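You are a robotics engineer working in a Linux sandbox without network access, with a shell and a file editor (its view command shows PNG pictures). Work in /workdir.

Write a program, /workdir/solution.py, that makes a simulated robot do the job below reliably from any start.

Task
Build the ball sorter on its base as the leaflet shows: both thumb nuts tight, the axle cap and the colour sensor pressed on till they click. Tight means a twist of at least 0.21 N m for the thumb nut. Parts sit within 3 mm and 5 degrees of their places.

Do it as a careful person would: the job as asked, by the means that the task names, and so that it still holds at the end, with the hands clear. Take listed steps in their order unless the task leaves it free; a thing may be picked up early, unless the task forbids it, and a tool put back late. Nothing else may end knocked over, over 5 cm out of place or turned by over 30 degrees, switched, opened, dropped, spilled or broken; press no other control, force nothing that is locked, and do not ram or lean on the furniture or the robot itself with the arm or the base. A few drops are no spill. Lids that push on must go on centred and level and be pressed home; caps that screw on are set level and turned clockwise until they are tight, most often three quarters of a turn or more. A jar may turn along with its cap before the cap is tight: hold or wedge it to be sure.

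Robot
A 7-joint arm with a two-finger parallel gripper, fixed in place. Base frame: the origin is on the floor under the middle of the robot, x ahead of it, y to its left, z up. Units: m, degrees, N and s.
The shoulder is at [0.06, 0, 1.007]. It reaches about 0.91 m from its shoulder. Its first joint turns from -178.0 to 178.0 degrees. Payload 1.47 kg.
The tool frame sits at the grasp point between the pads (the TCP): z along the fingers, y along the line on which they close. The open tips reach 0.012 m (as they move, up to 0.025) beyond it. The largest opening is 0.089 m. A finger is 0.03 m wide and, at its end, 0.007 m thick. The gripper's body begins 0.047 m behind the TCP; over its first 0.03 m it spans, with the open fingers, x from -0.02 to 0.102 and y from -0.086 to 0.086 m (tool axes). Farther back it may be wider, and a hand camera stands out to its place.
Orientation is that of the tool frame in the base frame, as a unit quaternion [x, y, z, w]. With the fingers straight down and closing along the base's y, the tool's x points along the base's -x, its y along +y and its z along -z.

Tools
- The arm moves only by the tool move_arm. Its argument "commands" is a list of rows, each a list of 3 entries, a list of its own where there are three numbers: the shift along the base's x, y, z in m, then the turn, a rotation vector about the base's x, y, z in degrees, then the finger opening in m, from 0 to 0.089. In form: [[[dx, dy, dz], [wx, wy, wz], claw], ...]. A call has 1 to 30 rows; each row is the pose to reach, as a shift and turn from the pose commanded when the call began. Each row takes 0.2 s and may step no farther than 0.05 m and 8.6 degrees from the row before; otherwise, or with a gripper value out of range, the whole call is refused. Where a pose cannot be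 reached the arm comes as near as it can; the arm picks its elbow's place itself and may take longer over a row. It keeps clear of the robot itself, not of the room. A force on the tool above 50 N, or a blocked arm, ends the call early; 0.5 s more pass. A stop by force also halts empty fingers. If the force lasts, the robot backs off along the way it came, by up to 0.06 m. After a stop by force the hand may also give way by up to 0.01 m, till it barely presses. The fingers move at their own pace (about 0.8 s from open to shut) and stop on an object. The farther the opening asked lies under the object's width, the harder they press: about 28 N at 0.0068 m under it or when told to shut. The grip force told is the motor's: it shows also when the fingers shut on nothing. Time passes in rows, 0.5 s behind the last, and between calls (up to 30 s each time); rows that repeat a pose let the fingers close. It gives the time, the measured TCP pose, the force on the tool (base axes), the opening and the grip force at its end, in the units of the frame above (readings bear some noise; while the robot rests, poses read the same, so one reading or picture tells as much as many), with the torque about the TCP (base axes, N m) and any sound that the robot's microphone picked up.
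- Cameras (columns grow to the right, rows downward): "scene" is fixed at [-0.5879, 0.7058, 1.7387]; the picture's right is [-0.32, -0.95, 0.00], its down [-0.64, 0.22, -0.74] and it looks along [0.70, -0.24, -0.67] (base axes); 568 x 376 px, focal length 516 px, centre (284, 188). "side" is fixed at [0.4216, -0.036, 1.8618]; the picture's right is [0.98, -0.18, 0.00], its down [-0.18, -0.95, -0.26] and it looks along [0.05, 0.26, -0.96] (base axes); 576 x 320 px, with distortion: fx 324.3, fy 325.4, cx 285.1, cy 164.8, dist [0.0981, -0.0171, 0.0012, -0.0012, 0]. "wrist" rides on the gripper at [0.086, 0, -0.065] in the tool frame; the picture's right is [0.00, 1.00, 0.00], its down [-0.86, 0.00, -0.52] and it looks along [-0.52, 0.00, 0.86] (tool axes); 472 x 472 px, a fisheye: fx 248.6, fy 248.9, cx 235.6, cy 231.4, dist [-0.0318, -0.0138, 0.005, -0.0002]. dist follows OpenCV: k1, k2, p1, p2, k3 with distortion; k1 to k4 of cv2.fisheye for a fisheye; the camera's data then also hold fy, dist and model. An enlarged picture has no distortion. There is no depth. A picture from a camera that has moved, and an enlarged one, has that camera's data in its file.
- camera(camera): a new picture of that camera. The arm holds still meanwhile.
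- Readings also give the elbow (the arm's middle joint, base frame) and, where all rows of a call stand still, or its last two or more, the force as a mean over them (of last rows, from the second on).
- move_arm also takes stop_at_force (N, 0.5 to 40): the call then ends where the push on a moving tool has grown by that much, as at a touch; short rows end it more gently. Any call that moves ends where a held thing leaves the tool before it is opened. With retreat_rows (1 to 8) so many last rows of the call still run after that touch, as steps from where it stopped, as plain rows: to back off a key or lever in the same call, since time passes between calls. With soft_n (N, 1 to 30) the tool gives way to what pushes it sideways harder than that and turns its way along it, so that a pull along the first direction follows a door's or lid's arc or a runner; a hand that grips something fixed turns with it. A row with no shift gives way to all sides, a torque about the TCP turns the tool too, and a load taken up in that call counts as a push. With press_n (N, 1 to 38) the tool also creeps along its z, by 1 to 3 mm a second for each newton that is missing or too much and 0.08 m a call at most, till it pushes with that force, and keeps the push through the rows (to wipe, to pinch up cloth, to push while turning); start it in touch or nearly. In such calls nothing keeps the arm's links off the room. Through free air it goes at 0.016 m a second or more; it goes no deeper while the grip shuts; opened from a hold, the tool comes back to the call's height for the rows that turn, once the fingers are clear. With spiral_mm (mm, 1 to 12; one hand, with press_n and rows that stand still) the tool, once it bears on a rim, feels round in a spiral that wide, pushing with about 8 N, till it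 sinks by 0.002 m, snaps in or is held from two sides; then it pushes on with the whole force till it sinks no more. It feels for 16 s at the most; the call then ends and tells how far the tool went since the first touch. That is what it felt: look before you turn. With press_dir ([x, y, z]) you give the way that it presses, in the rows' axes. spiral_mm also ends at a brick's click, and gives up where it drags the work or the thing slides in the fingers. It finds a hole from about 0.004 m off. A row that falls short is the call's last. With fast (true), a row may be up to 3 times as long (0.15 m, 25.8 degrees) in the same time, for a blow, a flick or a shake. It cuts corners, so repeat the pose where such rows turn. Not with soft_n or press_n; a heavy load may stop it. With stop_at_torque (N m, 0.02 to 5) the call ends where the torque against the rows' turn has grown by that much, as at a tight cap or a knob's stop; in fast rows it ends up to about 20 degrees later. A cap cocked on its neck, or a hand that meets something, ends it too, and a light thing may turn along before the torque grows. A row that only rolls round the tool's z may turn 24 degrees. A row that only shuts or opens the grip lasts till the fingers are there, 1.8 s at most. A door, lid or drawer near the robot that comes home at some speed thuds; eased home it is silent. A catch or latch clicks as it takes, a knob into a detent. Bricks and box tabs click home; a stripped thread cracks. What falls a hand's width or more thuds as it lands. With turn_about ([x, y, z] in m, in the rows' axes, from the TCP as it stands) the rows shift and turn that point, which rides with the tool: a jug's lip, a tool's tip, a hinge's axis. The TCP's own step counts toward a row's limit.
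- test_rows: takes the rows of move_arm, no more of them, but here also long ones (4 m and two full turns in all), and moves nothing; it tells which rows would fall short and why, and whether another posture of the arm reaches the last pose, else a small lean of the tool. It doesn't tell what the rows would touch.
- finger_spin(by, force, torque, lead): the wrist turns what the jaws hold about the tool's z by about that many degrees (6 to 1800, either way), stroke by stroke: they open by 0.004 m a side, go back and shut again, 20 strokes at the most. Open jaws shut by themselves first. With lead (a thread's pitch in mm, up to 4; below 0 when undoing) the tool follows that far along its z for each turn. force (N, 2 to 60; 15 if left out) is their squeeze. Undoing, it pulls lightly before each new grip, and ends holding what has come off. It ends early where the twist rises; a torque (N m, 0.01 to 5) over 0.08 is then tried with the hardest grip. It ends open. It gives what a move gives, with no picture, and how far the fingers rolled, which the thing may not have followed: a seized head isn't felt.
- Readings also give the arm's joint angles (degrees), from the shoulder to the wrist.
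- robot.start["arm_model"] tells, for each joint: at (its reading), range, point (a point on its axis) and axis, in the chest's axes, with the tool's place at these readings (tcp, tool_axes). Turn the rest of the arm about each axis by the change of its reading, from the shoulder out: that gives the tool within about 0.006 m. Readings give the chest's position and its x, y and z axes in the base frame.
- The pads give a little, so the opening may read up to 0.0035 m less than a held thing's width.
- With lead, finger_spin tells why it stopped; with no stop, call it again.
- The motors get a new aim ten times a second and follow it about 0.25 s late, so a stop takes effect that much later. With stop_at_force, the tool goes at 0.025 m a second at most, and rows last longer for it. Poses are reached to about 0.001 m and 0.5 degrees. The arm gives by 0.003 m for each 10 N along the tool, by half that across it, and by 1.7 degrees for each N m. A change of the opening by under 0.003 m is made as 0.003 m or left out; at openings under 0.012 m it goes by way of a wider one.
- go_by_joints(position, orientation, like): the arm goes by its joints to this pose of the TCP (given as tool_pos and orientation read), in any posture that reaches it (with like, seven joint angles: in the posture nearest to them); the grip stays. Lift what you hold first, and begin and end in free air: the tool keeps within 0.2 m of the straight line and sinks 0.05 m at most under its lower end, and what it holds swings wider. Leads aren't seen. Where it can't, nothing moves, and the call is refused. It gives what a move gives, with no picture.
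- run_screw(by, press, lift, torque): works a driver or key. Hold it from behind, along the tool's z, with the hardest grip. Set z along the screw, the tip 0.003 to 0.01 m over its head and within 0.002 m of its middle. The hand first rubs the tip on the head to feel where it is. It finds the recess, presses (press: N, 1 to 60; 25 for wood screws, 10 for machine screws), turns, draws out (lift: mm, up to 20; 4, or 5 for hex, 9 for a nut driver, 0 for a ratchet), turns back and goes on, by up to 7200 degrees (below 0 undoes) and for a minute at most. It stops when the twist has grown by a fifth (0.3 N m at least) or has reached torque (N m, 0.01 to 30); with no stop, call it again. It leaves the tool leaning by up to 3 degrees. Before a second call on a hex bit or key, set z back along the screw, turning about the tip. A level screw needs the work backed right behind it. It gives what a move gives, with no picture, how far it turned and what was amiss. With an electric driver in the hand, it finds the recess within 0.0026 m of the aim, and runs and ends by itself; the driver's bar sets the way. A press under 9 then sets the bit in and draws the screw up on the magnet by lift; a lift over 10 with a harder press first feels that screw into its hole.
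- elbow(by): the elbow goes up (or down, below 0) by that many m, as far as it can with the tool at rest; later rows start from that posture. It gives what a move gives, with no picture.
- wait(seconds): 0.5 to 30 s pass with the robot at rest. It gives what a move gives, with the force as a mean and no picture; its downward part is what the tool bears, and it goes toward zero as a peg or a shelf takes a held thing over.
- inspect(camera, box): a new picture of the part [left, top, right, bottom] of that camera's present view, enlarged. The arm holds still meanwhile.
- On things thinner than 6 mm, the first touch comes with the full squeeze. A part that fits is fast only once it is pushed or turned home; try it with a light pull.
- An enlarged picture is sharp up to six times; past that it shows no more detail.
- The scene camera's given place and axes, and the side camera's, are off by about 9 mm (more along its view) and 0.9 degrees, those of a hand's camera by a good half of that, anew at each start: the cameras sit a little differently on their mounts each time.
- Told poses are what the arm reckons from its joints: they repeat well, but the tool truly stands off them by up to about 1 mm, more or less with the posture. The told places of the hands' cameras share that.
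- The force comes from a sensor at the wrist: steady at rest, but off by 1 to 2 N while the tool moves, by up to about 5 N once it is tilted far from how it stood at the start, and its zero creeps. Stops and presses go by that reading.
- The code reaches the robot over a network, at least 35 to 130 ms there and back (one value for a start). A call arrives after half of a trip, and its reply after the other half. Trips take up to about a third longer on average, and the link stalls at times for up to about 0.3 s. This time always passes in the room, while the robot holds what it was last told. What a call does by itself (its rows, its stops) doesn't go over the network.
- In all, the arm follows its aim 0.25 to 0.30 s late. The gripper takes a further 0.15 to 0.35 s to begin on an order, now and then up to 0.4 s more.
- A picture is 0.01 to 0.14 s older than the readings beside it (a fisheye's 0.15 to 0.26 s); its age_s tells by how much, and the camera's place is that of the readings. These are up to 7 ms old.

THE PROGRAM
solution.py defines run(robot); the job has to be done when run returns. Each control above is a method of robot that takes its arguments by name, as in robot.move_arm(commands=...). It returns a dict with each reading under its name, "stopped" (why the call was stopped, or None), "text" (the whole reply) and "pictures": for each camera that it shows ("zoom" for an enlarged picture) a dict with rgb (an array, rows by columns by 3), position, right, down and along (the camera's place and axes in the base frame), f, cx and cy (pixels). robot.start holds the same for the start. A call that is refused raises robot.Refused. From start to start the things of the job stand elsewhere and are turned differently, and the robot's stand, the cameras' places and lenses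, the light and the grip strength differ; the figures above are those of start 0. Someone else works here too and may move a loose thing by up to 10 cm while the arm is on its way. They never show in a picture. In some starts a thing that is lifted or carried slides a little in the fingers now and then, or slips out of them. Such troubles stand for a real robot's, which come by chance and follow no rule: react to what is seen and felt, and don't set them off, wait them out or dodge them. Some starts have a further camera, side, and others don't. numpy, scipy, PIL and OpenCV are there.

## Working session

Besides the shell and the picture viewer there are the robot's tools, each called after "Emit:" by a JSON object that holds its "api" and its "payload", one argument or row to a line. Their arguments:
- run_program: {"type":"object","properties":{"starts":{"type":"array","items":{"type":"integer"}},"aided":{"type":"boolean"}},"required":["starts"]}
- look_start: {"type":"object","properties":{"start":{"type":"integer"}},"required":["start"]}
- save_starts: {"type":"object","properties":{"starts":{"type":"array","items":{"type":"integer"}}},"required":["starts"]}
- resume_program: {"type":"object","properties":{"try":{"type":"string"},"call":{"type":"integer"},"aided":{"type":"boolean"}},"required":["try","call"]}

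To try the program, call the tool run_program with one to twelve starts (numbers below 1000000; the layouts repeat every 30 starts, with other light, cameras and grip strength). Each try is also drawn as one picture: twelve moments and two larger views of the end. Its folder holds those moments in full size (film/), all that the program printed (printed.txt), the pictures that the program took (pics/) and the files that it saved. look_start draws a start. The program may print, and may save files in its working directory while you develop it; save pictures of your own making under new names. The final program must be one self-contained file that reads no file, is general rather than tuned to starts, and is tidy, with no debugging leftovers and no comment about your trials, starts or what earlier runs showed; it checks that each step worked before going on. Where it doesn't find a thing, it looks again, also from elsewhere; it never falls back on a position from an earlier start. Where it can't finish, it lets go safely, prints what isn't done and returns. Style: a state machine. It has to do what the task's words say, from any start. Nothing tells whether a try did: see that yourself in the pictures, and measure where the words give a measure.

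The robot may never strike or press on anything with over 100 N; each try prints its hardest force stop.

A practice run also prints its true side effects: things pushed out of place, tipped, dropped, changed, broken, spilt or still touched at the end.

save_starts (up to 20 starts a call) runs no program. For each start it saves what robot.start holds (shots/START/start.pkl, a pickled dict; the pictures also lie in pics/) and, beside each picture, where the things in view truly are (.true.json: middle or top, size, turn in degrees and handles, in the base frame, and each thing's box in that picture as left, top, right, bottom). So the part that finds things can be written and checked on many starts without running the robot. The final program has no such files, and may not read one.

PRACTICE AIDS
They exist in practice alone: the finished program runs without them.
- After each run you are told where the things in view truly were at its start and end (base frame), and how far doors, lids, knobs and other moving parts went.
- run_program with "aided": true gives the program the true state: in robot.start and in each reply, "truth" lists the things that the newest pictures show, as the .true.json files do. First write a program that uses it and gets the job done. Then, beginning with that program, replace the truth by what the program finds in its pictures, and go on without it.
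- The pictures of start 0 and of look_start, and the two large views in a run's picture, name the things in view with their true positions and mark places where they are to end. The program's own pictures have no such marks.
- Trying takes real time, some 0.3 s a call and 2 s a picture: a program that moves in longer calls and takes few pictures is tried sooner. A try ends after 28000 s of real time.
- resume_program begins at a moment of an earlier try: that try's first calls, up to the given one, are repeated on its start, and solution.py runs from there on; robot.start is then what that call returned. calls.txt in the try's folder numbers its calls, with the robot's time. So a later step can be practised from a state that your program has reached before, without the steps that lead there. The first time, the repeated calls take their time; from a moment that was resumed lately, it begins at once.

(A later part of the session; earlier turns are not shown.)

```bash
cd /workdir && cat dev/job.py
```

```text
from functools import partial
from plan import *

TABLE_HEIGHT = 0.74
NUT_TORQUE, NUT_PITCH, NUT_TRAVEL = 0.3, 1.25, 0.007
PROBES = ((-1, 0), (1, 0), (0, 1), (0, -1), (-2, 0), (2, 0))
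TRIES_PER_STEP = 16


class GiveUp(Exception):
    pass


class Job:
    """The state machine: each state is a method that returns the next state."""

    def __init__(self, robot):
        self.robot = robot
        self.arm = Arm(robot)
        self.eye = Eye(robot, self.arm)
        self.room = self.step = self.part = self.grasp = self.held = self.goal = None
        self.last_seen, self.entry = None, 0.0
        self.tries = self.searches = self.jams = 0
        self.failed_grasps, self.hemmed, self.redone = [], [], []
        self.felt_home = self.finished = False

    def run(self):
        state = self.find_base
        state = resume(self) or state  #D
        while state:
            try:
                state = state()
            except Dropped:
                state = self.recover

    # Moving and looking

    def go(self, T):
        """Travels over everything to T; tells whether it got there."""
        arm = self.arm
        for retry in (False, True):
            if retry or (arm.tangled() and not arm.load):
                log(self, 'unwind', arm.joints)  #D
                arm.unwind()
            cloud = hand_cloud(round(max(arm.opening, arm.claw), 3))
            if arm.load:
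                cloud = np.vstack([cloud, apply(self.held, self.part.kind.rough.cloud(0.004))])
            path = route(arm.aim, T, cloud, self.room.relief(), arm.load) if self.room else [arm.aim] + sweep(arm.aim, T)
            legs = [straight(arm.aim, path[0], 0.025)] if path[0][2, 3] > arm.aim[2, 3] + 0.002 else []
            legs += [path[1:] + path[-1:]] + ([straight(path[-1], T, 0.02) + [T]] if path[-1][2, 3] > T[2, 3] + 0.001 else [])
            if not any(arm.follow(leg) for leg in legs):
                return True
            log(self, 'go failed', arm.reply['stopped'], delta(T, arm.pose), arm.joints)  #D
            if not reachable(T):
                break
        return False

    def view(self, point, distance, half, turn=0.0, slope=0.0):
        relief = self.room and self.room.relief()
        self.go(self.eye.vantage(point, distance, turn, slope,
                                 lambda T: not relief or relief.gap(apply(T, hand_cloud(WIDE)), 25) > 0.015))
        return self.eye.look(point, half)

    def view_table(self, turn=0.0):
        across = np.linspace(0.46, -0.46, 5)
        return [self.view(apply(self.room.base, (x, y, -BASE_HEIGHT)), 0.44, 0.21, turn)
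                for y, row in ((0.13, across), (-0.13, across[::-1])) for x in row]

    def view_part(self, point, kind, all_round):
        """A picture from above and a slanting one, or three of these."""
        half = max(0.07, 0.65 * kind.size.max())
        pictures = [self.view(point, 0.30, max(half, 0.14))]
        for turn in (0, 110, -110) if all_round else (0,):
            pictures.append(self.view(point, 0.16 + half, half, turn, 38 if all_round else 30))
        return pictures

    def sight_base(self, picture):
        """Corrects the base's pose by a picture taken close to it."""
        room, shape = self.room, self.room.assembly()
        before = room.base  #D
        level = raised(room.base, room.table + BASE_HEIGHT - room.base[2, 3])
        fit = partial(refine, [picture], shape, spread=(1, 1, 1, 0, 0, 0.2), reaches=(6, 4, 3, 2))
        room.base = fit(level)
        score = support(picture, shape, room.base)
        if score < 0.62:
            turned = [about(pose(self.arm.pose[:3, 3]), pose(yaw=yaw)) @ level for yaw in range(-3, 4)]
            farther = [fit(T) for _, T in search(picture, shape, turned, 0.012, 0.0006)[:1]]
            room.base = next((T for T in farther if support(picture, shape, T) > max(score + 0.06, 0.5)), room.base)
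        self.note = 'base ' + delta(before, room.base) + ' %.2f %.2f' % (score, support(picture, shape, room.base))  #D

    def sight_held(self):
        """Measures how the part sits in the fingers; tells whether it could."""
        room, kind = self.room, self.part.kind
        middle = apply(self.arm.pose, (0, 0, 0.02) if kind is DECK else apply(self.held, kind.middle))
        picture = self.eye.look(middle, np.clip(0.7 * kind.size.max(), 0.025, 0.075))
        expected, pads = picture.tool @ self.held, picture.tool @ pose((0, 0, tip_length(self.arm.opening) - 0.008))
        whole = len(picture.outline(kind.rough, expected, 4)[0])
        picture.blockers = picture.blockers + [room.assembly().triangles(room.base)]
        score, T = find_held(picture, kind, expected, pads)
        log(self, 'held', delta(pads, T @ inverse(expected) @ pads), 'sup', ' '.join('%.2f' % a for a, _ in picture.stages), true(self, picture, kind, T))  #D
        keep(self, 'held', [picture], [(kind.shape, T)])  #D
        if len(picture.outline(kind.rough, expected, 4)[0]) < 0.6 * whole or score < 0.2:
            return False
        self.held = inverse(picture.tool) @ T
        return True

    def over_goal(self, height, opening):
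        """The upright tool pose with the fingertips at that height in the fitted part, closing along it."""
        T = self.room.base @ self.goal
        tips = apply(T, (0, 0, height + tip_length(opening)))
        yaws = [bearing(tips)] if self.step.kind.round else [heading(T[:, 1]), heading(-T[:, 1])]
        return min((hand_pose(tips, yaw) for yaw in yaws), key=lambda T: abs(wrist_turn(T)))

    # States: getting ready

    def find_base(self):
        self.arm.unwind()
        scene = Picture(self.robot.start["pictures"]["scene"])
        ahead = bearing(scene.on_plane(scene.centre, TABLE_HEIGHT))
        for offset in (0, 25, -25, 50, -40):
            point = polar(0.55, ahead + offset, TABLE_HEIGHT + BASE_HEIGHT)
            picture = self.view(point, 0.55, 0.36)
            score, base = search(picture, BASE, [pose(point, yaw) for yaw in range(0, 360, 4)], 0.25, 0.0028)[0]
            base = refine([picture], BASE, base, (20, 20, 5, 0, 0, 5))
            if score > 0.55 and support(picture, BASE, base) > 0.5:
                self.calibrate(base)
                return self.survey
        raise GiveUp("the base was not found")

    def calibrate(self, base):
        """Learns the camera's seat from five views of the base, and the base's height from a light touch."""
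        arm, eye = self.arm, self.eye
        middle, pictures = apply(base, (0, -0.04, 0)), []
        for turn, pitch, distance in ((-130, -20, 0.36), (-60, 20, 0.33), (0, 0, 0.30), (60, -15, 0.33), (130, 20, 0.36)):
            self.go(eye.stand(middle, distance, bearing(middle) + turn, pitch))
            pictures.append(eye.look(middle, 0.14))
        base = eye.calibrate(pictures, BASE, base, 10)
        seen = base[2, 3]  #D
        bare = hand_pose(apply(base, (0, -0.125, tip_length(0))), heading(-base[:3, 1]) + 90)
        self.go(raised(bare, 0.16))
        arm.grip(0)
        arm.line(raised(bare, 0.006))
        if arm.line(raised(bare, -0.006), 0.0007, stop_at_force=3):
            base[2, 3] = arm.pose[2, 3] - tip_length(0)
        log(self, 'touch %.4f seen %.4f' % (base[2, 3], seen))  #D
        arm.rise(0.02)
        close = eye.look(apply(arm.pose, (0, 0, 0.05)), 0.08)
        arm.line(raised(bare, 0.16))
        arm.grip(WIDE)
        pickle.dump([{a: v for a, v in p.__dict__.items() if a not in ('tone', 'maps')} for p in pictures + [close]] + [base.copy(), eye.correction], open('cal.pkl', 'wb'))  #D
        base = eye.calibrate(pictures + [close], BASE, base, 0.15)
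        log(self, 'cal', base[:3, 3].round(4), (eye.correction[:3, 3] * 1000).round(1), [round(support(p, BASE, base), 2) for p in pictures])  #D
        self.room = Room(base, Palette(pictures, base))

    def survey(self):
        room = self.room
        picture = self.view(apply(room.base, (0, 0.17, 0)), 0.55, 0.36)
        guesses = [room.base @ pose((x, 0.22, -BASE_HEIGHT), yaw) for x in (-0.1, 0, 0.1) for yaw in range(-12, 13, 2)]
        room.leaflet = refine([picture], LEAFLET, search(picture, LEAFLET, guesses, 0.08, 0.002)[0][1], (10, 10, 0, 0, 0, 2))
        pictures = self.view_table()
        room.observe(pictures)
        room.trace_stand(pictures)
        log(self, 'survey', len(room.loose()), len(room.spots), 'min %.2f' % min(s.score for s in room.loose()))  #D
        if DEV.get('study'): return study(self)  #D
        return self.next_step

    def next_step(self):
        checkpoint(self)  #D
        self.step = next((step for step in STEPS if step not in self.room.fitted), None)
        self.tries = self.searches = 0
        self.failed_grasps, self.felt_home, self.finished, self.arm.heard = [], False, False, ""
        self.last_seen = self.room.base[:3, 3]
        self.hemmed = hemmed_in(self.room) if self.step and self.step.kind is DECK else []
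        if self.hemmed: log(self, 'hemmed', [s.kind.name for s in self.hemmed])  #D
        if DEV.get('until', 99) <= len(self.room.fitted): return None  #D
        return self.locate if self.step else self.review

    # States: finding and taking a part

    def candidates(self):
        """The parts to deal with: first any that this step would hem in, then those that it calls for."""
        loose = sorted(self.room.loose(), key=lambda s: (not s.free, s.upright, radius(s.middle)))
        early = [s for s in loose if s.kind is not self.step.kind and any(map(s.overlaps, self.hemmed))]
        return early * (self.tries < TRIES_PER_STEP / 2) + [s for s in loose if s.kind is self.step.kind]

    def candidates_near(self, point):
        return [s for s in self.candidates() if np.linalg.norm(s.middle - point) < 0.03]

    def locate(self):
        """Looks closely at the part."""
        room = self.room
        self.tries += 1
        if self.tries > TRIES_PER_STEP:
            raise GiveUp("no try at it succeeded")
        if not self.candidates():
            return self.search
        kind, point = self.candidates()[0].kind, self.candidates()[0].middle
        self.last_seen = point
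        self.arm.claw = WIDE
        pictures = self.view_part(point, kind, kind in room.upset)
        room.observe(pictures)
        if kind in room.upset and not any(s.score > SURE for s in self.candidates_near(point)):
            room.hunt(pictures, kind, point, 0.05)
        self.part = next(iter(self.candidates_near(point)), None)
        keep(self, 'locate', pictures, [(s.kind.shape, s.pose) for s in room.loose()])  #D
        if self.part is None:
            log(self, 'not there')  #D
            return self.locate
        log(self, 'at', self.part.middle.round(3), 'tilt %.0f' % slant(self.part.pose[2, 2]), 'free' * self.part.free, [(s.kind.name, round(float(s.score), 2)) for spot in room.spots if self.part in spot for s in spot], true(self, pictures[0], kind, self.part.pose))  #D
        if self.part.kind is self.step.kind and self.step.met(inverse(room.place(self.step)) @ self.part.pose):
            self.goal = inverse(room.base) @ self.part.pose
            room.forget(self.part)
            return self.secure
        return self.choose_grasp

    def search(self):
        """Looks for a part that has fallen or been moved: round about, on top of things, then all over the table."""
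        room, kind = self.room, self.step.kind
        self.searches += 1
        self.arm.claw = WIDE
        room.upset.add(kind)
        pictures = [self.view(self.last_seen, 0.42, 0.22, turn, slope) for turn, slope in ((0, 0), (40 * self.searches % 120, 20))]
        room.observe(pictures)
        keep(self, 'search', pictures, [(s.kind.shape, s.pose) for s in room.loose()])  #D
        lost = [other for other in dict.fromkeys(room.wanted()) if other in room.upset and room.misses(other, 0.4)]
        if lost:
            pictures = [self.view(self.last_seen, 0.33, 0.15, turn, slope) for turn, slope in ((0, 0), (100, 20), (-100, 20))]
            seats = [room.place(self.step) if self.goal is None else room.base @ self.goal]
            for other in lost:
                room.hunt(pictures, other, self.last_seen, 0.13, seats * (other is kind))
            keep(self, 'hunt', pictures, [(s.kind.shape, s.pose) for s in room.loose()])  #D
        if room.misses(kind):
            room.observe(self.view_table(turn=wrap(60 * self.searches, 180)))
        if room.misses(kind) and self.felt_home and self.secured():
            room.fitted[self.step] = self.goal
            return self.next_step
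        log(self, 'search', [(s.middle.round(3), round(slant(s.pose[2, 2])), s.free, round(float(s.score), 2)) for s in self.candidates()])  #D
        if not self.candidates() and self.searches > 3:
            raise GiveUp("it was not found")
        return self.locate

    def recover(self):
        """Takes stock after a part has slipped out of the fingers."""
        arm, room = self.arm, self.room
        log(self, 'DROPPED at', (inverse(room.base) @ arm.pose @ self.held)[:3, 3].round(3), arm.reply['stopped'])  #D
        fell = apply(arm.pose @ self.held, self.part.kind.middle)
        self.last_seen = np.r_[fell[:2], fell[2] - room.relief().gap(fell[None], 6)]
        room.upset |= {self.part.kind} | {s.kind for s in room.loose() if np.linalg.norm(s.middle - self.last_seen) < 0.1}
        self.felt_home = False
        arm.rise(0.05)
        return self.search

    def choose_grasp(self):
        """Prefers a grasp that takes the part to its place; else one to right it, fetch it, clear a neighbour or turn it."""
        room, part = self.room, self.part
        neighbours = [s for s in room.loose() if s is not part and np.linalg.norm(s.middle - part.middle) < 0.1]
        neighbours.sort(key=lambda s: np.linalg.norm(s.middle - part.middle))
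        plans = [(part, "fit")] * bool(part.upright and part.kind is self.step.kind) + [(s, "move") for s in [part] + neighbours]
        if topple_due(self): plans = [(part, "move")]  #D
        for self.part, purpose in plans + [(part, "turn")]:
            kind, reliefs = self.part.kind, (room.relief(self.part, [self.part]), room.relief(self.part))
            if purpose == "fit":
                options = grasps(self.part, kind.grips, partial(placing, kind, room.place(self.step), relief=reliefs[1]), *reliefs)
            elif purpose == "move":
                options = grasps(self.part, [*kind.grips, *kind.spare], partial(laying, kind), *reliefs)
            else:
                options = pinches(self.part, *reliefs)
            options = [grasp for grasp in options if sum(map(grasp.resembles, self.failed_grasps)) < 2]
            if options:
                self.grasp = min(options, key=lambda grasp: grasp.cost + 2 * sum(map(grasp.resembles, self.failed_grasps)))
                log(self, 'grasp', kind.name, purpose, 'w %.0f cost %.1f lean %.0f roll %.0f' % (self.grasp.width * 1000, self.grasp.cost, slant(-self.grasp.tool[2, 2]), wrist_turn(self.grasp.tool)))  #D
< truncated lines 272-305 >
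...         log(self, 'stuck', arm.reply['stopped'], delta(tool, arm.pose))  #D
            arm.line(tool, 0.005, stop_at_force=6)
            arm.grip(grasp.width + RELEASE_PLAY)
            arm.line(raised(tool, height))
            return self.miss
        room.forget(part)
        if topple_due(self): topple(self)  #D
        return then

    def miss(self):
        self.failed_grasps.append(self.grasp)
        self.room.upset.add(self.part.kind)
        return self.locate

    def lay_down(self):
        """Sets the held part down in a clearing, as upright as the hand can turn it."""
        arm, room, kind = self.arm, self.room, self.part.kind
        relief, width = room.relief(), self.grasp.width
        way = laying(kind, self.held, width)
        local = way[1] if way else raised(hand_pose((0, 0, 0), 0), 0.04)
        for point in room.clearings(arm.pose[:3, 3])[:200]:
            tools = {turn: pose(point, bearing(point) + turn) @ local for turn in (90, -90, 60, -60, 120, -120, 30, -30)}
            best = cheapest((cost + abs(abs(turn) - 90) / 30 + abs(wrist_turn(T) - wrist_turn(arm.pose)) / 400, T)
                            for turn, T in tools.items() if relief.gap(apply(T @ self.held, kind.shape.cloud()), 12) > -0.002
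                            if (cost := hand_cost(T, width + RELEASE_PLAY, relief, relief)) is not None)
            if best and self.go(raised(best[1], 0.02)):
                break
        else:
            raise GiveUp("there is no room to set it down")
        arm.follow(straight(arm.aim, raised(best[1], 0.004), 0.004) + straight(raised(best[1], 0.004), best[1], 0.001), stop_at_force=4)
        left = Sighting(kind, arm.pose @ self.held, FOUND * 1.1, True)
        log(self, 'laid', kind.name, 'tilt %.0f lean %.0f' % (slant(left.pose[2, 2]), slant(-arm.pose[2, 2])), delta(best[1], arm.pose), (arm.reply['stopped'] or '')[:30])  #D
        arm.grip(width + RELEASE_PLAY)
        room.record([left])
        arm.rise(kind.size.max() / 2 + 0.03)
        if not (left.upright and self.part.upright):
            room.upset.add(kind)
        left.free = kind is DECK
        self.failed_grasps = []
        return self.locate

    # States: fitting a part

    def carry(self):
        room, kind = self.room, self.step.kind
        relief = room.relief()
        way = placing(kind, room.place(self.step), self.held, self.grasp.width, relief)
        if way is None:
            return self.lay_down
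        self.goal = inverse(room.base) @ way[1]
        self.entry = max(-relief.gap(apply(way[1], kind.shape.cloud()), 2), 0)
        return self.aim if self.go(raised(way[1] @ inverse(self.held), self.entry + 0.014)) else self.lay_down

    def aim(self):
        """Sees the held part and its place from one spot."""
        arm, room, kind, before = self.arm, self.room, self.step.kind, self.held
        for _ in range(3):
            if self.sight_held():
                break
            arm.rise(0.025)
        picture = self.eye.look(apply(arm.pose, (0, 0, 0.02)), max(0.08, 0.5 * kind.size.max()))
        picture.blockers = picture.blockers + [kind.rough.triangles(picture.tool @ self.held)]
        self.sight_base(picture)
        keep(self, 'hover', [picture], [(room.assembly(), room.base)])  #D
        change = inverse(before) @ self.held
        if np.linalg.norm(change[:3, 3]) > 0.004 or slant(change[2, 2]) > 3:
            self.tries += 1
            return self.carry if self.tries < TRIES_PER_STEP / 2 else self.lay_down
        return self.insert

    def seat(self):
        """The tool's pose when the part is as far down as it can be pushed."""
        return raised(self.room.base @ self.goal @ inverse(self.held), NUT_TRAVEL if self.step.finish == "screw" else 0)

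    def seated(self):
        return self.clicked() or self.arm.pose[2, 3] - self.seat()[2, 3] < (0.0028 if self.step.finish == "click" else 0.0015)

    def lower(self, seat, start):
        """Goes down from a height over the seat till the part bears, slowly where it enters and where it lands."""
        entered, light = max(start - 0.01, 0.005), self.step.finish == "rest"
        heights = np.r_[np.arange(start, entered, -0.0015), np.arange(entered, 0.005, -0.002 if self.step.kind is DECK else -0.004),
                        np.arange(min(start, 0.005), 0 if light else -0.016, -0.0012), [0.0] * light]
        self.arm.follow([raised(seat, height) for height in heights], stop_at_force=4 if self.step.kind is DECK else 12)

    def insert(self):
        """Lowers the part; a gear that lands on the other's teeth is rocked into mesh."""
        arm, goal, seat = self.arm, self.room.base @ self.goal, self.seat()
        entry = self.entry - (NUT_TRAVEL if self.step.finish == "screw" else 0)
        arm.line(raised(seat, entry + 0.006))
        self.lower(seat, entry + 0.004)
        log(self, 'insert entry %.1f' % (entry * 1000), delta(seat, arm.pose), 'F', arm.reply['wrist_force'], (arm.reply['stopped'] or '')[:20], self.note)  #D
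        if not self.seated() and self.step.kind is SMALL_GEAR:
            arm.press(6, [about(goal, pose(yaw=yaw)) @ arm.aim for yaw in (0, 3, 6, 9, 6, 3, 0, -3, -6, -9, -6, -3, 0, 0)])
            log(self, 'twist', delta(seat, arm.pose))  #D
        return self.wiggle if self.step.kind is DECK else self.probe

    def wiggle(self):
        """Works the deck plate down in small circles, too lightly to tip it in the fingers."""
        arm = self.arm
        for force, widest in ((4, 1.5), (5, 2.0), (6, 2.0), (6, 3.0)):
            if self.seated():
                break
            circle = [apply(pose(yaw=30 * k), (widest * MM * min(k / 8, 1), 0, 0)) for k in range(27)] + [(0, 0, 0)] * 2
            arm.press(force, [pose(shift) @ arm.aim for shift in circle])
            log(self, 'wiggle', delta(self.seat(), arm.pose), arm.reply['wrist_force'], arm.reply['ft_torque'])  #D
        return self.feel

    def probe(self):
        """Where the part bears too soon, tries again a little to each side, first where the hand gave way to."""
        arm, seat = self.arm, self.seat()
        sides = [apply(pose(yaw=heading(seat[:, 1]) + 90), (x * MM, y * MM, 0)) for x, y in PROBES]
        drift = (arm.pose - seat)[:3, 3] * (1, 1, 0)
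        for side in [unit(drift) * 1.7 * MM] * bool(np.linalg.norm(drift) > 0.7 * MM) + sides:
            if self.seated():
                break
            beside, height = pose(side) @ seat, arm.pose[2, 3] - seat[2, 3] + 0.003
            arm.follow([raised(arm.aim, 0.003), raised(beside, height), raised(beside, height)])
            self.lower(beside, height)
            log(self, 'probe', (side @ seat[:3, :2] * 1000).round(1), delta(seat, arm.pose))  #D
        return self.release if self.seated() and np.linalg.norm((arm.pose - seat)[:2, 3]) < 2 * MM else self.feel

    def feel(self):
        """Looks whether the part is home, before and after feeling round in a spiral; else lifts it off for a new aim."""
        arm = self.arm
        for spiral in (False, True):
            if spiral:
                arm.press(12, spiral_mm=3)
                log(self, 'spiral', delta(self.seat(), arm.pose))  #D
            self.sight_held()
            offset = inverse(self.seat() @ self.held) @ arm.pose @ self.held
            log(self, 'offset', delta(np.eye(4), offset))  #D
            if self.clicked() or (offset[2, 3] < 0.003 and slant(offset[2, 2]) < 5):
                return self.release
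            if slant(offset[2, 2]) > 3.5:
                break
        self.jams += 1
        arm.rise(self.entry + 0.014 - min(offset[2, 3], arm.pose[2, 3] - self.seat()[2, 3]), 0.008)
        return self.carry if self.jams < 3 else self.lay_down

    def release(self):
        self.felt_home = True
        self.arm.grip(self.grasp.width + RELEASE_PLAY)
        self.arm.rise(self.step.kind.size[2] + 0.03)
        return self.secure

    def clicked(self):
        return self.step.finish == "click" and ("snap" in self.arm.heard or "click" in self.arm.heard)

    def secured(self):
        return self.step.finish is None or self.finished or self.clicked()

    def secure(self):
        return self.verify if self.secured() else {"screw": self.screw, "click": self.press, "rest": self.settle}[self.step.finish]

    def screw(self):
        """Spins a thumb nut down till the twist says that it is tight."""
        arm, grip = self.arm, NUT.grips[0]
        home = self.over_goal(grip.low * MM, grip.width * MM)
        arm.claw = grip.width * MM + PICK_PLAY
        if DEV.get('noscrew'): self.room.fitted[self.step] = self.goal; return self.next_step  #D
        if not self.go(raised(home, 0.04)) or arm.line(raised(home, NUT_TRAVEL), 0.004, stop_at_force=6):
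            return self.verify
        for _ in range(8):
            stopped = arm.note(self.robot.finger_spin(by=1800, force=15, torque=NUT_TORQUE, lead=NUT_PITCH))
            log(self, 'spin', delta(home, arm.pose), arm.reply.get('fingers rolled'), stopped)  #D
            arm.claw = min(arm.opening, WIDE)
            self.finished = "torque" in (stopped or "")
            if self.finished:
                break
            arm.line(pose(np.r_[(home - arm.pose)[:2, 3], max((home - arm.pose)[2, 3], 0)]) @ arm.pose)
            if stopped:
                arm.follow(sweep(arm.aim, raised(home, (arm.aim - home)[2, 3])))
        arm.rise(0.045)
        return self.verify

    def press(self):
        """Presses the part on with the shut fingertips."""
        arm = self.arm
        top = self.over_goal(self.step.kind.grips[0].high * MM, 0)
        self.go(raised(top, 0.035))
        arm.grip(0)
        arm.line(raised(top, -0.004), 0.002, stop_at_force=5)
        for force in (15, 25, 36):
            if not self.clicked():
                arm.press(force)
                log(self, 'press', force, delta(top, arm.pose))  #D
        arm.rise(0.04)
        arm.grip(0.04)
        return self.verify

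    def settle(self):
        """Pushes the feed tube's foot up to its peg and wipes it down flat, so that it does not tip under the hopper."""
        arm, room = self.arm, self.room
        relief = room.relief(plus=[Sighting(self.step.kind, room.base @ self.goal)])
        behind = room.base @ room.carrier(self.step) @ seat(x=-15, z=5)
        tools = [behind @ pose(turn=(roll, 0, 0)) @ pose(turn=(0, -12, 0)) @ hand_pose((-0.015, 0, tip_length(0)), yaw)
                 for roll in (0, 10, -10, 20, -20, 30, -30) for yaw in (0, 180)]
        best = cheapest((cost + slant(-T[2, 2]) / 8, T) for T in tools if (cost := hand_cost(T, 0, relief, relief)) is not None)
        log(self, 'settle', best and 'cost %.1f lean %.0f roll %.0f' % (best[0], slant(-best[1][2, 2]), wrist_turn(best[1])))  #D
        if best:
            start = raised(best[1], 0.0035)
            arm.grip(0)
            if self.go(raised(start, 0.09)) and not arm.line(start, 0.005, stop_at_force=6):
                arm.line(about(behind, seat(x=9)) @ start, 0.0005, stop_at_force=3)
                log(self, 'pushed', delta(behind, arm.pose @ inverse(start) @ behind), (arm.reply['stopped'] or '')[:20])  #D
                wipe = [arm.aim] + [about(behind, seat(x=x, z=z)) @ arm.aim for x, z in ((2.5, 0), (2.5, -2), (-1, -3.5), (-4, -3.5))]
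                arm.follow([T for A, B in zip(wipe, wipe[1:]) for T in straight(A, B, 0.0006)])
            arm.line(raised(start, 0.09))
        self.finished, arm.claw = True, WIDE
        self.go(raised(self.over_goal(self.step.kind.size[2], WIDE), 0.04))
        return self.verify

    def verify(self):
        room, kind = self.room, self.step.kind
        picture = self.eye.look(apply(room.base @ self.goal, kind.middle), max(0.09, 0.6 * kind.size.max()))
        hand = picture.blockers
        picture.blockers = hand + [kind.rough.triangles(room.base @ self.goal)]
        self.sight_base(picture)
        picture.blockers = hand + [room.assembly().triangles(room.base)]
        goal = room.base @ self.goal
        fits = [goal] + [T for _, T in search(picture, kind.rough, [goal], 0.004, 0.0005)]
        lean = 2 if self.step.finish == "rest" else 0
        fits = [polish([picture], kind, T, (1, 1, 0, lean, lean, 2 if kind.period else 0), pose(T[:3, 3])) for T in fits]
        T = max(fits, key=lambda T: support(picture, kind.shape, T))
        keep(self, 'verify', [picture], [(kind.shape, T)])  #D
        log(self, 'verify', delta(goal, T), 'sup %.2f' % support(picture, kind.shape, T), true(self, picture, kind, T))  #D
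        if lean and 1.8 < slant(T[2, 2]) < 7 and self.tries < 4:
            self.tries += 1
            return self.settle
        in_place = support(picture, kind.shape, T) > 0.33 and self.step.met(inverse(goal) @ T)
        if not (in_place and self.secured() or self.clicked()):
            self.last_seen = goal[:3, 3]
            return self.search
        if kind in (FEED, HOPPER): report(self)  #D
        room.fitted[self.step] = inverse(room.base) @ T if in_place else self.goal
        room.upset -= {kind} - set(room.wanted())
        self.goal = None
        return self.next_step

    def review(self):
        """Looks the finished sorter over and goes back, once, to any part that no longer shows at its place."""
        room = self.room
        self.arm.claw = WIDE
        picture = self.view(apply(room.base, (0, -0.04, 0.05)), 0.33, 0.15, 0, 25)
        self.sight_base(picture)
        keep(self, 'review', [picture], [(room.assembly(), room.base)])  #D
        hand, gone = picture.blockers, []
        for step, T in room.fitted.items():
            shape, others = step.kind.shape, [(other, U) for other, U in room.fitted.items() if other is not step]
            picture.blockers = hand + [other.kind.rough.triangles(room.base @ U) for other, U in others]
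            log(self, 'review', step.kind.name, len(picture.outline(shape, room.base @ T, 3)[0]), '%.2f' % support(picture, shape, room.base @ T), '%.2f' % support(picture, shape, nudge(picture, step.kind, room.base @ T, 0.002)))  #D
            if len(picture.outline(shape, room.base @ T, 3)[0]) > 100 and step not in self.redone:
                if support(picture, shape, nudge(picture, step.kind, room.base @ T, 0.002)) < 0.2:
                    gone.append(step)
        report(self, 'end', None)  #D
        for step in gone:
            del room.fitted[step]
        self.redone += gone
        return self.next_step if gone else None

    def let_go(self):
        """Frees the hand of whatever it holds and lifts it clear."""
        try:
            if self.arm.load:
                self.lay_down()
        except (GiveUp, Dropped):
            self.arm.grip(self.arm.opening + PICK_PLAY)
        self.arm.unwind()


def run(robot):
    job = Job(robot)
    try:
        job.run()
    except (GiveUp, robot.Refused) as reason:
        print("Stopped:", reason)
        print("Not done:", ", ".join(kind.name for kind in job.room.wanted()) if job.room else "all of it")
        job.let_go()
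```

```bash
cd /workdir && sed -n 268,308p dev/job.py && cat dev/plan.py
```

```text
            options = [grasp for grasp in options if sum(map(grasp.resembles, self.failed_grasps)) < 2]
            if options:
                self.grasp = min(options, key=lambda grasp: grasp.cost + 2 * sum(map(grasp.resembles, self.failed_grasps)))
                log(self, 'grasp', kind.name, purpose, 'w %.0f cost %.1f lean %.0f roll %.0f' % (self.grasp.width * 1000, self.grasp.cost, slant(-self.grasp.tool[2, 2]), wrist_turn(self.grasp.tool)))  #D
                return partial(self.pick, self.carry if purpose == "fit" else self.lay_down)
        log(self, 'no grasp')  #D
        self.failed_grasps = []
        room.upset.add(part.kind)
        return self.locate

    def pick(self, then):
        arm, room, part, grasp = self.arm, self.room, self.part, self.grasp
        arm.claw = min(grasp.width + PICK_PLAY, WIDE)
        height = apply(part.pose, part.kind.shape.points)[:, 2].max() - apply(grasp.tool, hand_cloud(0.03))[:, 2].min() + 0.02
        if not self.go(raised(grasp.tool, height)):
            return self.miss
        picture = self.eye.look(apply(grasp.tool, (0, 0, 0.02)), 0.07)
        seen = nudge(picture, part.kind, part.pose)
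        keep(self, 'pregrasp', [picture], [(part.kind.shape, seen)])  #D
        log(self, 'pre', delta(part.pose, seen), 'sup %.2f' % support(picture, part.kind.shape, seen), 'J', arm.joints)  #D
        if support(picture, part.kind.shape, seen) < 0.2:
            self.failed_grasps.append(grasp)
            return self.locate
        tool = seen @ inverse(part.pose) @ grasp.tool
        if arm.follow(straight(raised(tool, height - 0.005), tool, 0.004) + [tool], stop_at_force=6):
            log(self, 'blocked', arm.reply['stopped'], delta(tool, arm.pose))  #D
            arm.line(raised(tool, height))
            return self.miss
        arm.grip(0)
        if abs(arm.opening - grasp.width) > 0.003:
            log(self, 'wrong width %.4f' % arm.opening, delta(tool, arm.pose))  #D
            arm.grip(max(grasp.width, arm.opening) + PICK_PLAY)
            arm.line(raised(tool, height))
            return self.miss
        arm.load, self.jams, self.felt_home = arm.opening, 0, False
        self.held = pose((inverse(arm.pose) @ tool)[:3, 3] * (1, 0, 1)) @ grasp.held
        if arm.line(raised(arm.aim, 0.02), 0.005, stop_at_force=min(7 + 4 * len(self.failed_grasps), 20)):
            log(self, 'stuck', arm.reply['stopped'], delta(tool, arm.pose))  #D
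            arm.line(tool, 0.005, stop_at_force=6)
            arm.grip(grasp.width + RELEASE_PLAY)
            arm.line(raised(tool, height))
from copy import copy
from functools import partial
from room import *

PICK_PLAY, RELEASE_PLAY = 0.010, 0.007
TIP_GAP = 0.001


@dataclass
class Grasp:
    """`tool` is the pose to close the fingers in, `held` the part's pose in the tool frame after that."""
    tool: np.ndarray
    held: np.ndarray
    width: float
    cost: float

    def resembles(self, other):
        change = inverse(self.tool) @ other.tool
        return angle_of(change) < 12 and np.linalg.norm(change[:3, 3]) < 0.012


def hand_cost(T, opening, tight, others):
    """What speaks against lowering the open hand to T; None if it can't be done."""
    hand = apply(T, hand_cloud(round(opening, 3)))
    if tight.gap(hand, 1) < TIP_GAP * 0.9 or not (reachable(T) and reachable(raised(T, 0.04))) or wrist_bend(T) < -12:
        return None
    crowding = sum(cost for margin, cost in ((3, 3.0), (6, 1.0), (12, 0.3)) if others.gap(hand, margin) < 0)
    return crowding + (wrist_turn(T) / 150) ** 2 + max(stretch(T) - 0.61, 0) * 30 + max(12 - wrist_bend(T), 0) / 8


def cheapest(options):
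    return min((option for option in options if option[0] is not None), key=lambda option: option[0], default=None)


def placing(kind, place, held, width, relief):
    """The best pose that a held part can take at its place, as (cost, pose); None if there is none."""
    turn = kind.period * round(15 / kind.period) if kind.toothed else kind.period or 15
    goals = [place @ pose(yaw=yaw) for yaw in np.arange(0, 360, turn)]
    return cheapest((hand_cost(goal @ inverse(held), width + RELEASE_PLAY, relief, relief), goal) for goal in goals)


def laying(kind, held, width):
    """How to let go of a held part so that it comes to rest as nearly upright as can be.

    Returns (cost, the tool's pose for a table at the origin), or None.
    """
    options = []
    for pitch in range(-32, 61, 4):
        tool = hand_pose((0, 0, 0), 0, pitch)
        T = tool @ held
        footing = kind.footings[np.argmin(kind.footings @ T[2, :3])]
        tipping, foot = slant(-footing @ T[2, :3]), (kind.shape.points @ T[2, :3]).min() + T[2, 3]
        drop = max(foot + TIP_GAP + 0.0003 - (hand_cloud(round(width + RELEASE_PLAY, 3)) @ tool[2, :3]).min(), 0)
        if drop < 0.0045 and tipping < 20:
            cost = slant(-footing[2]) / 5 + tipping / 4 + drop / 0.002 + abs(pitch) / 30
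            options.append((cost, pose(np.r_[-apply(T, kind.middle)[:2], drop - foot]) @ tool))
    return cheapest(options)


def grip_pose(grip, yaw, pitch, lift, back):
    """The tool's pose in the part's frame, `lift` mm short of the grip's far end and `back` mm short of its far side."""
    lean = np.sin(np.radians(pitch))
    inset = lift + 15 * abs(lean)
    tips = (12 * lean - back * np.sign(lean), 0, grip.low + inset if abs(pitch) <= 90 else grip.high - inset)
    return hand_pose(apply(pose((grip.x, grip.y, 0), yaw), tips) * MM, yaw, pitch) @ pose((0, 0, -tip_length(grip.width * MM)))


def bite(grip, local):
    """How many mm of the grip's middle line lie between the pads."""
    line = apply(inverse(local), [(grip.x * MM, grip.y * MM, z * MM) for z in np.arange(grip.low + 0.5, grip.high)])
    return np.sum((np.abs(line[:, 0]) < 0.015) & (line[:, 2] < tip_length(grip.width * MM)))


def attitudes(part, grip):
    """The ways of the hand worth trying on a grip, as (yaw, pitch, roll, back) in the part's frame."""
    up = part.pose[2, :3]
    yaws = range(0, 360, 15) if grip.across is None else (grip.across - 90, grip.across + 90)
    if part.upright:
        rolls = [roll for roll in (0, -5, 5, -10, 10, -15, 15) if abs(roll) * grip.width <= 360]
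        rolls = (0,) if grip.across is None or part.kind is DECK else rolls
        return product(yaws, (0, 8, -8, 16, -16, 24, -24, 32, 40), rolls, (0,))
    if grip.across is None:
        yaws = yaws[::2] if up[2] < -0.97 else (heading(up), heading(-up))
    tools = ((yaw, pitch, up @ hand_pose((0, 0, 0), yaw, pitch)[:3, :3]) for yaw in yaws for pitch in range(-174, 180, 6))
    return [(yaw, pitch, 0, back) for yaw, pitch, (x, y, z) in tools for back in range(0, 16, 3)
            if abs(y) < 0.5 and z < -0.48 and x > -0.55]


def grasps(part, grips, ending, tight, others):
    """The ways to take a part, best first. ending(held, width) tells the cost of putting it down again, or None."""
    options, endings = [], {}
    for number, grip in enumerate(grips):
        width = grip.width * MM
        pads = pose((0, 0, tip_length(width) - 0.008))
        for yaw, pitch, roll, back in attitudes(part, grip):
            deepest = -round(grip.under * min(abs(pitch) / 40, 1))
            for lift in range(deepest if part.upright else -4, int((grip.high - grip.low) / 2) + 1, 2):
                local = grip_pose(grip, yaw, pitch, lift, back)
                tool = part.pose @ local @ about(pads, pose(turn=(roll, 0, 0)))
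                cost = hand_cost(tool, width + PICK_PLAY, tight, others)
                if cost is None or bite(grip, local) < 4:
                    continue
                key = (number, 0 if part.kind.round else yaw, pitch, lift, back)
                if key not in endings:
                    endings[key] = ending(inverse(local), width)
                if endings[key]:
                    cost += endings[key][0] + grip.cost + slant(-tool[2, 2]) / 8 + abs(roll) / 3 + 20 / bite(grip, local)
                    options.append(Grasp(tool, inverse(local), width, cost + max(lift - deepest, 0) / (3 if grip.under else 6)))
                    break
    return sorted(options, key=lambda grasp: grasp.cost)


def pinches(part, tight, others):
    """Ways to shut the fingers on a part across any direction, which turns it square to them."""
    points, options = apply(part.pose, part.kind.shape.points), []
    for yaw, pitch in product(range(0, 360, 10), range(-24, 41, 8)):
        tool = hand_pose(np.r_[part.middle[:2], points[:, 2].min() + 0.002 + 0.015 * abs(np.sin(np.radians(pitch)))], yaw, pitch)
        span = apply(inverse(tool), points)[:, 1]
        width = np.ptp(span)
        if width + PICK_PLAY < WIDE:
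            tool = tool @ pose((0, span.min() + width / 2, -tip_length(0)))
            cost = hand_cost(tool, width + PICK_PLAY, tight, others)
            if cost is not None:
                options.append(Grasp(tool, inverse(tool) @ part.pose, width, cost + abs(pitch) / 8 + width / 0.01))
    return options


def hemmed_in(room):
    """The loose parts that the hand could not get at once the sorter has grown as far as their step."""
    future, found = copy(room), []
    future.fitted, future.spots = dict(room.fitted), []
    for step in (step for step in STEPS if step not in room.fitted):
        kind, relief = step.kind, future.relief()
        for part in (s for s in room.loose() if s.kind is kind and np.linalg.norm(s.middle - room.base[:3, 3]) < 0.28):
            options = grasps(part, [*kind.grips, *kind.spare], partial(laying, kind), future.relief(plus=[part]), relief)
            if all(relief.gap(apply(g.tool, hand_cloud(round(g.width + PICK_PLAY, 3))), 6) < 0 for g in options):
                found.append(part)
        future.fitted[step] = inverse(room.base) @ future.place(step)
    return found


def route(A, B, cloud, relief, low):
    """A path from straight above A to straight above B that keeps the cloud (tool frame) clear of everything.

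    With `low` it climbs as late and comes down as early as it can.
    """
    options = []
    for pull_in in (0, 0.05, 0.1, 0.16, 0.24):
        path = [A] + sweep(A, B, pull_in)
        needed = np.array([T[2, 3] for T in path])
        if low:
            needed[1:-1] = needed.min()
        for k in range(len(path) - 1):
            for T in [path[k]] + straight(path[k], path[k + 1], 0.012):
                needed[k:k + 2] = np.maximum(needed[k:k + 2], T[2, 3] + 0.012 - relief.gap(apply(T, cloud), 12))
        k = np.arange(len(path))
        heights = np.max(needed - 0.02 * np.maximum(np.abs(k - k[:, None]) - 1, 0), axis=1)
        path = [raised(T, z - T[2, 3]) for T, z in zip(path, heights)]
        strain = max(max(stretch(T) - 0.635, 0.15 - radius(wrist_centre(T)), 0) for T in path)
        options.append((heights.max() + 0.6 * pull_in + 20 * strain, path))
        if not strain and heights.max() < max(A[2, 3], B[2, 3]) + 0.1:
            break
    return cheapest(options)[1]
```

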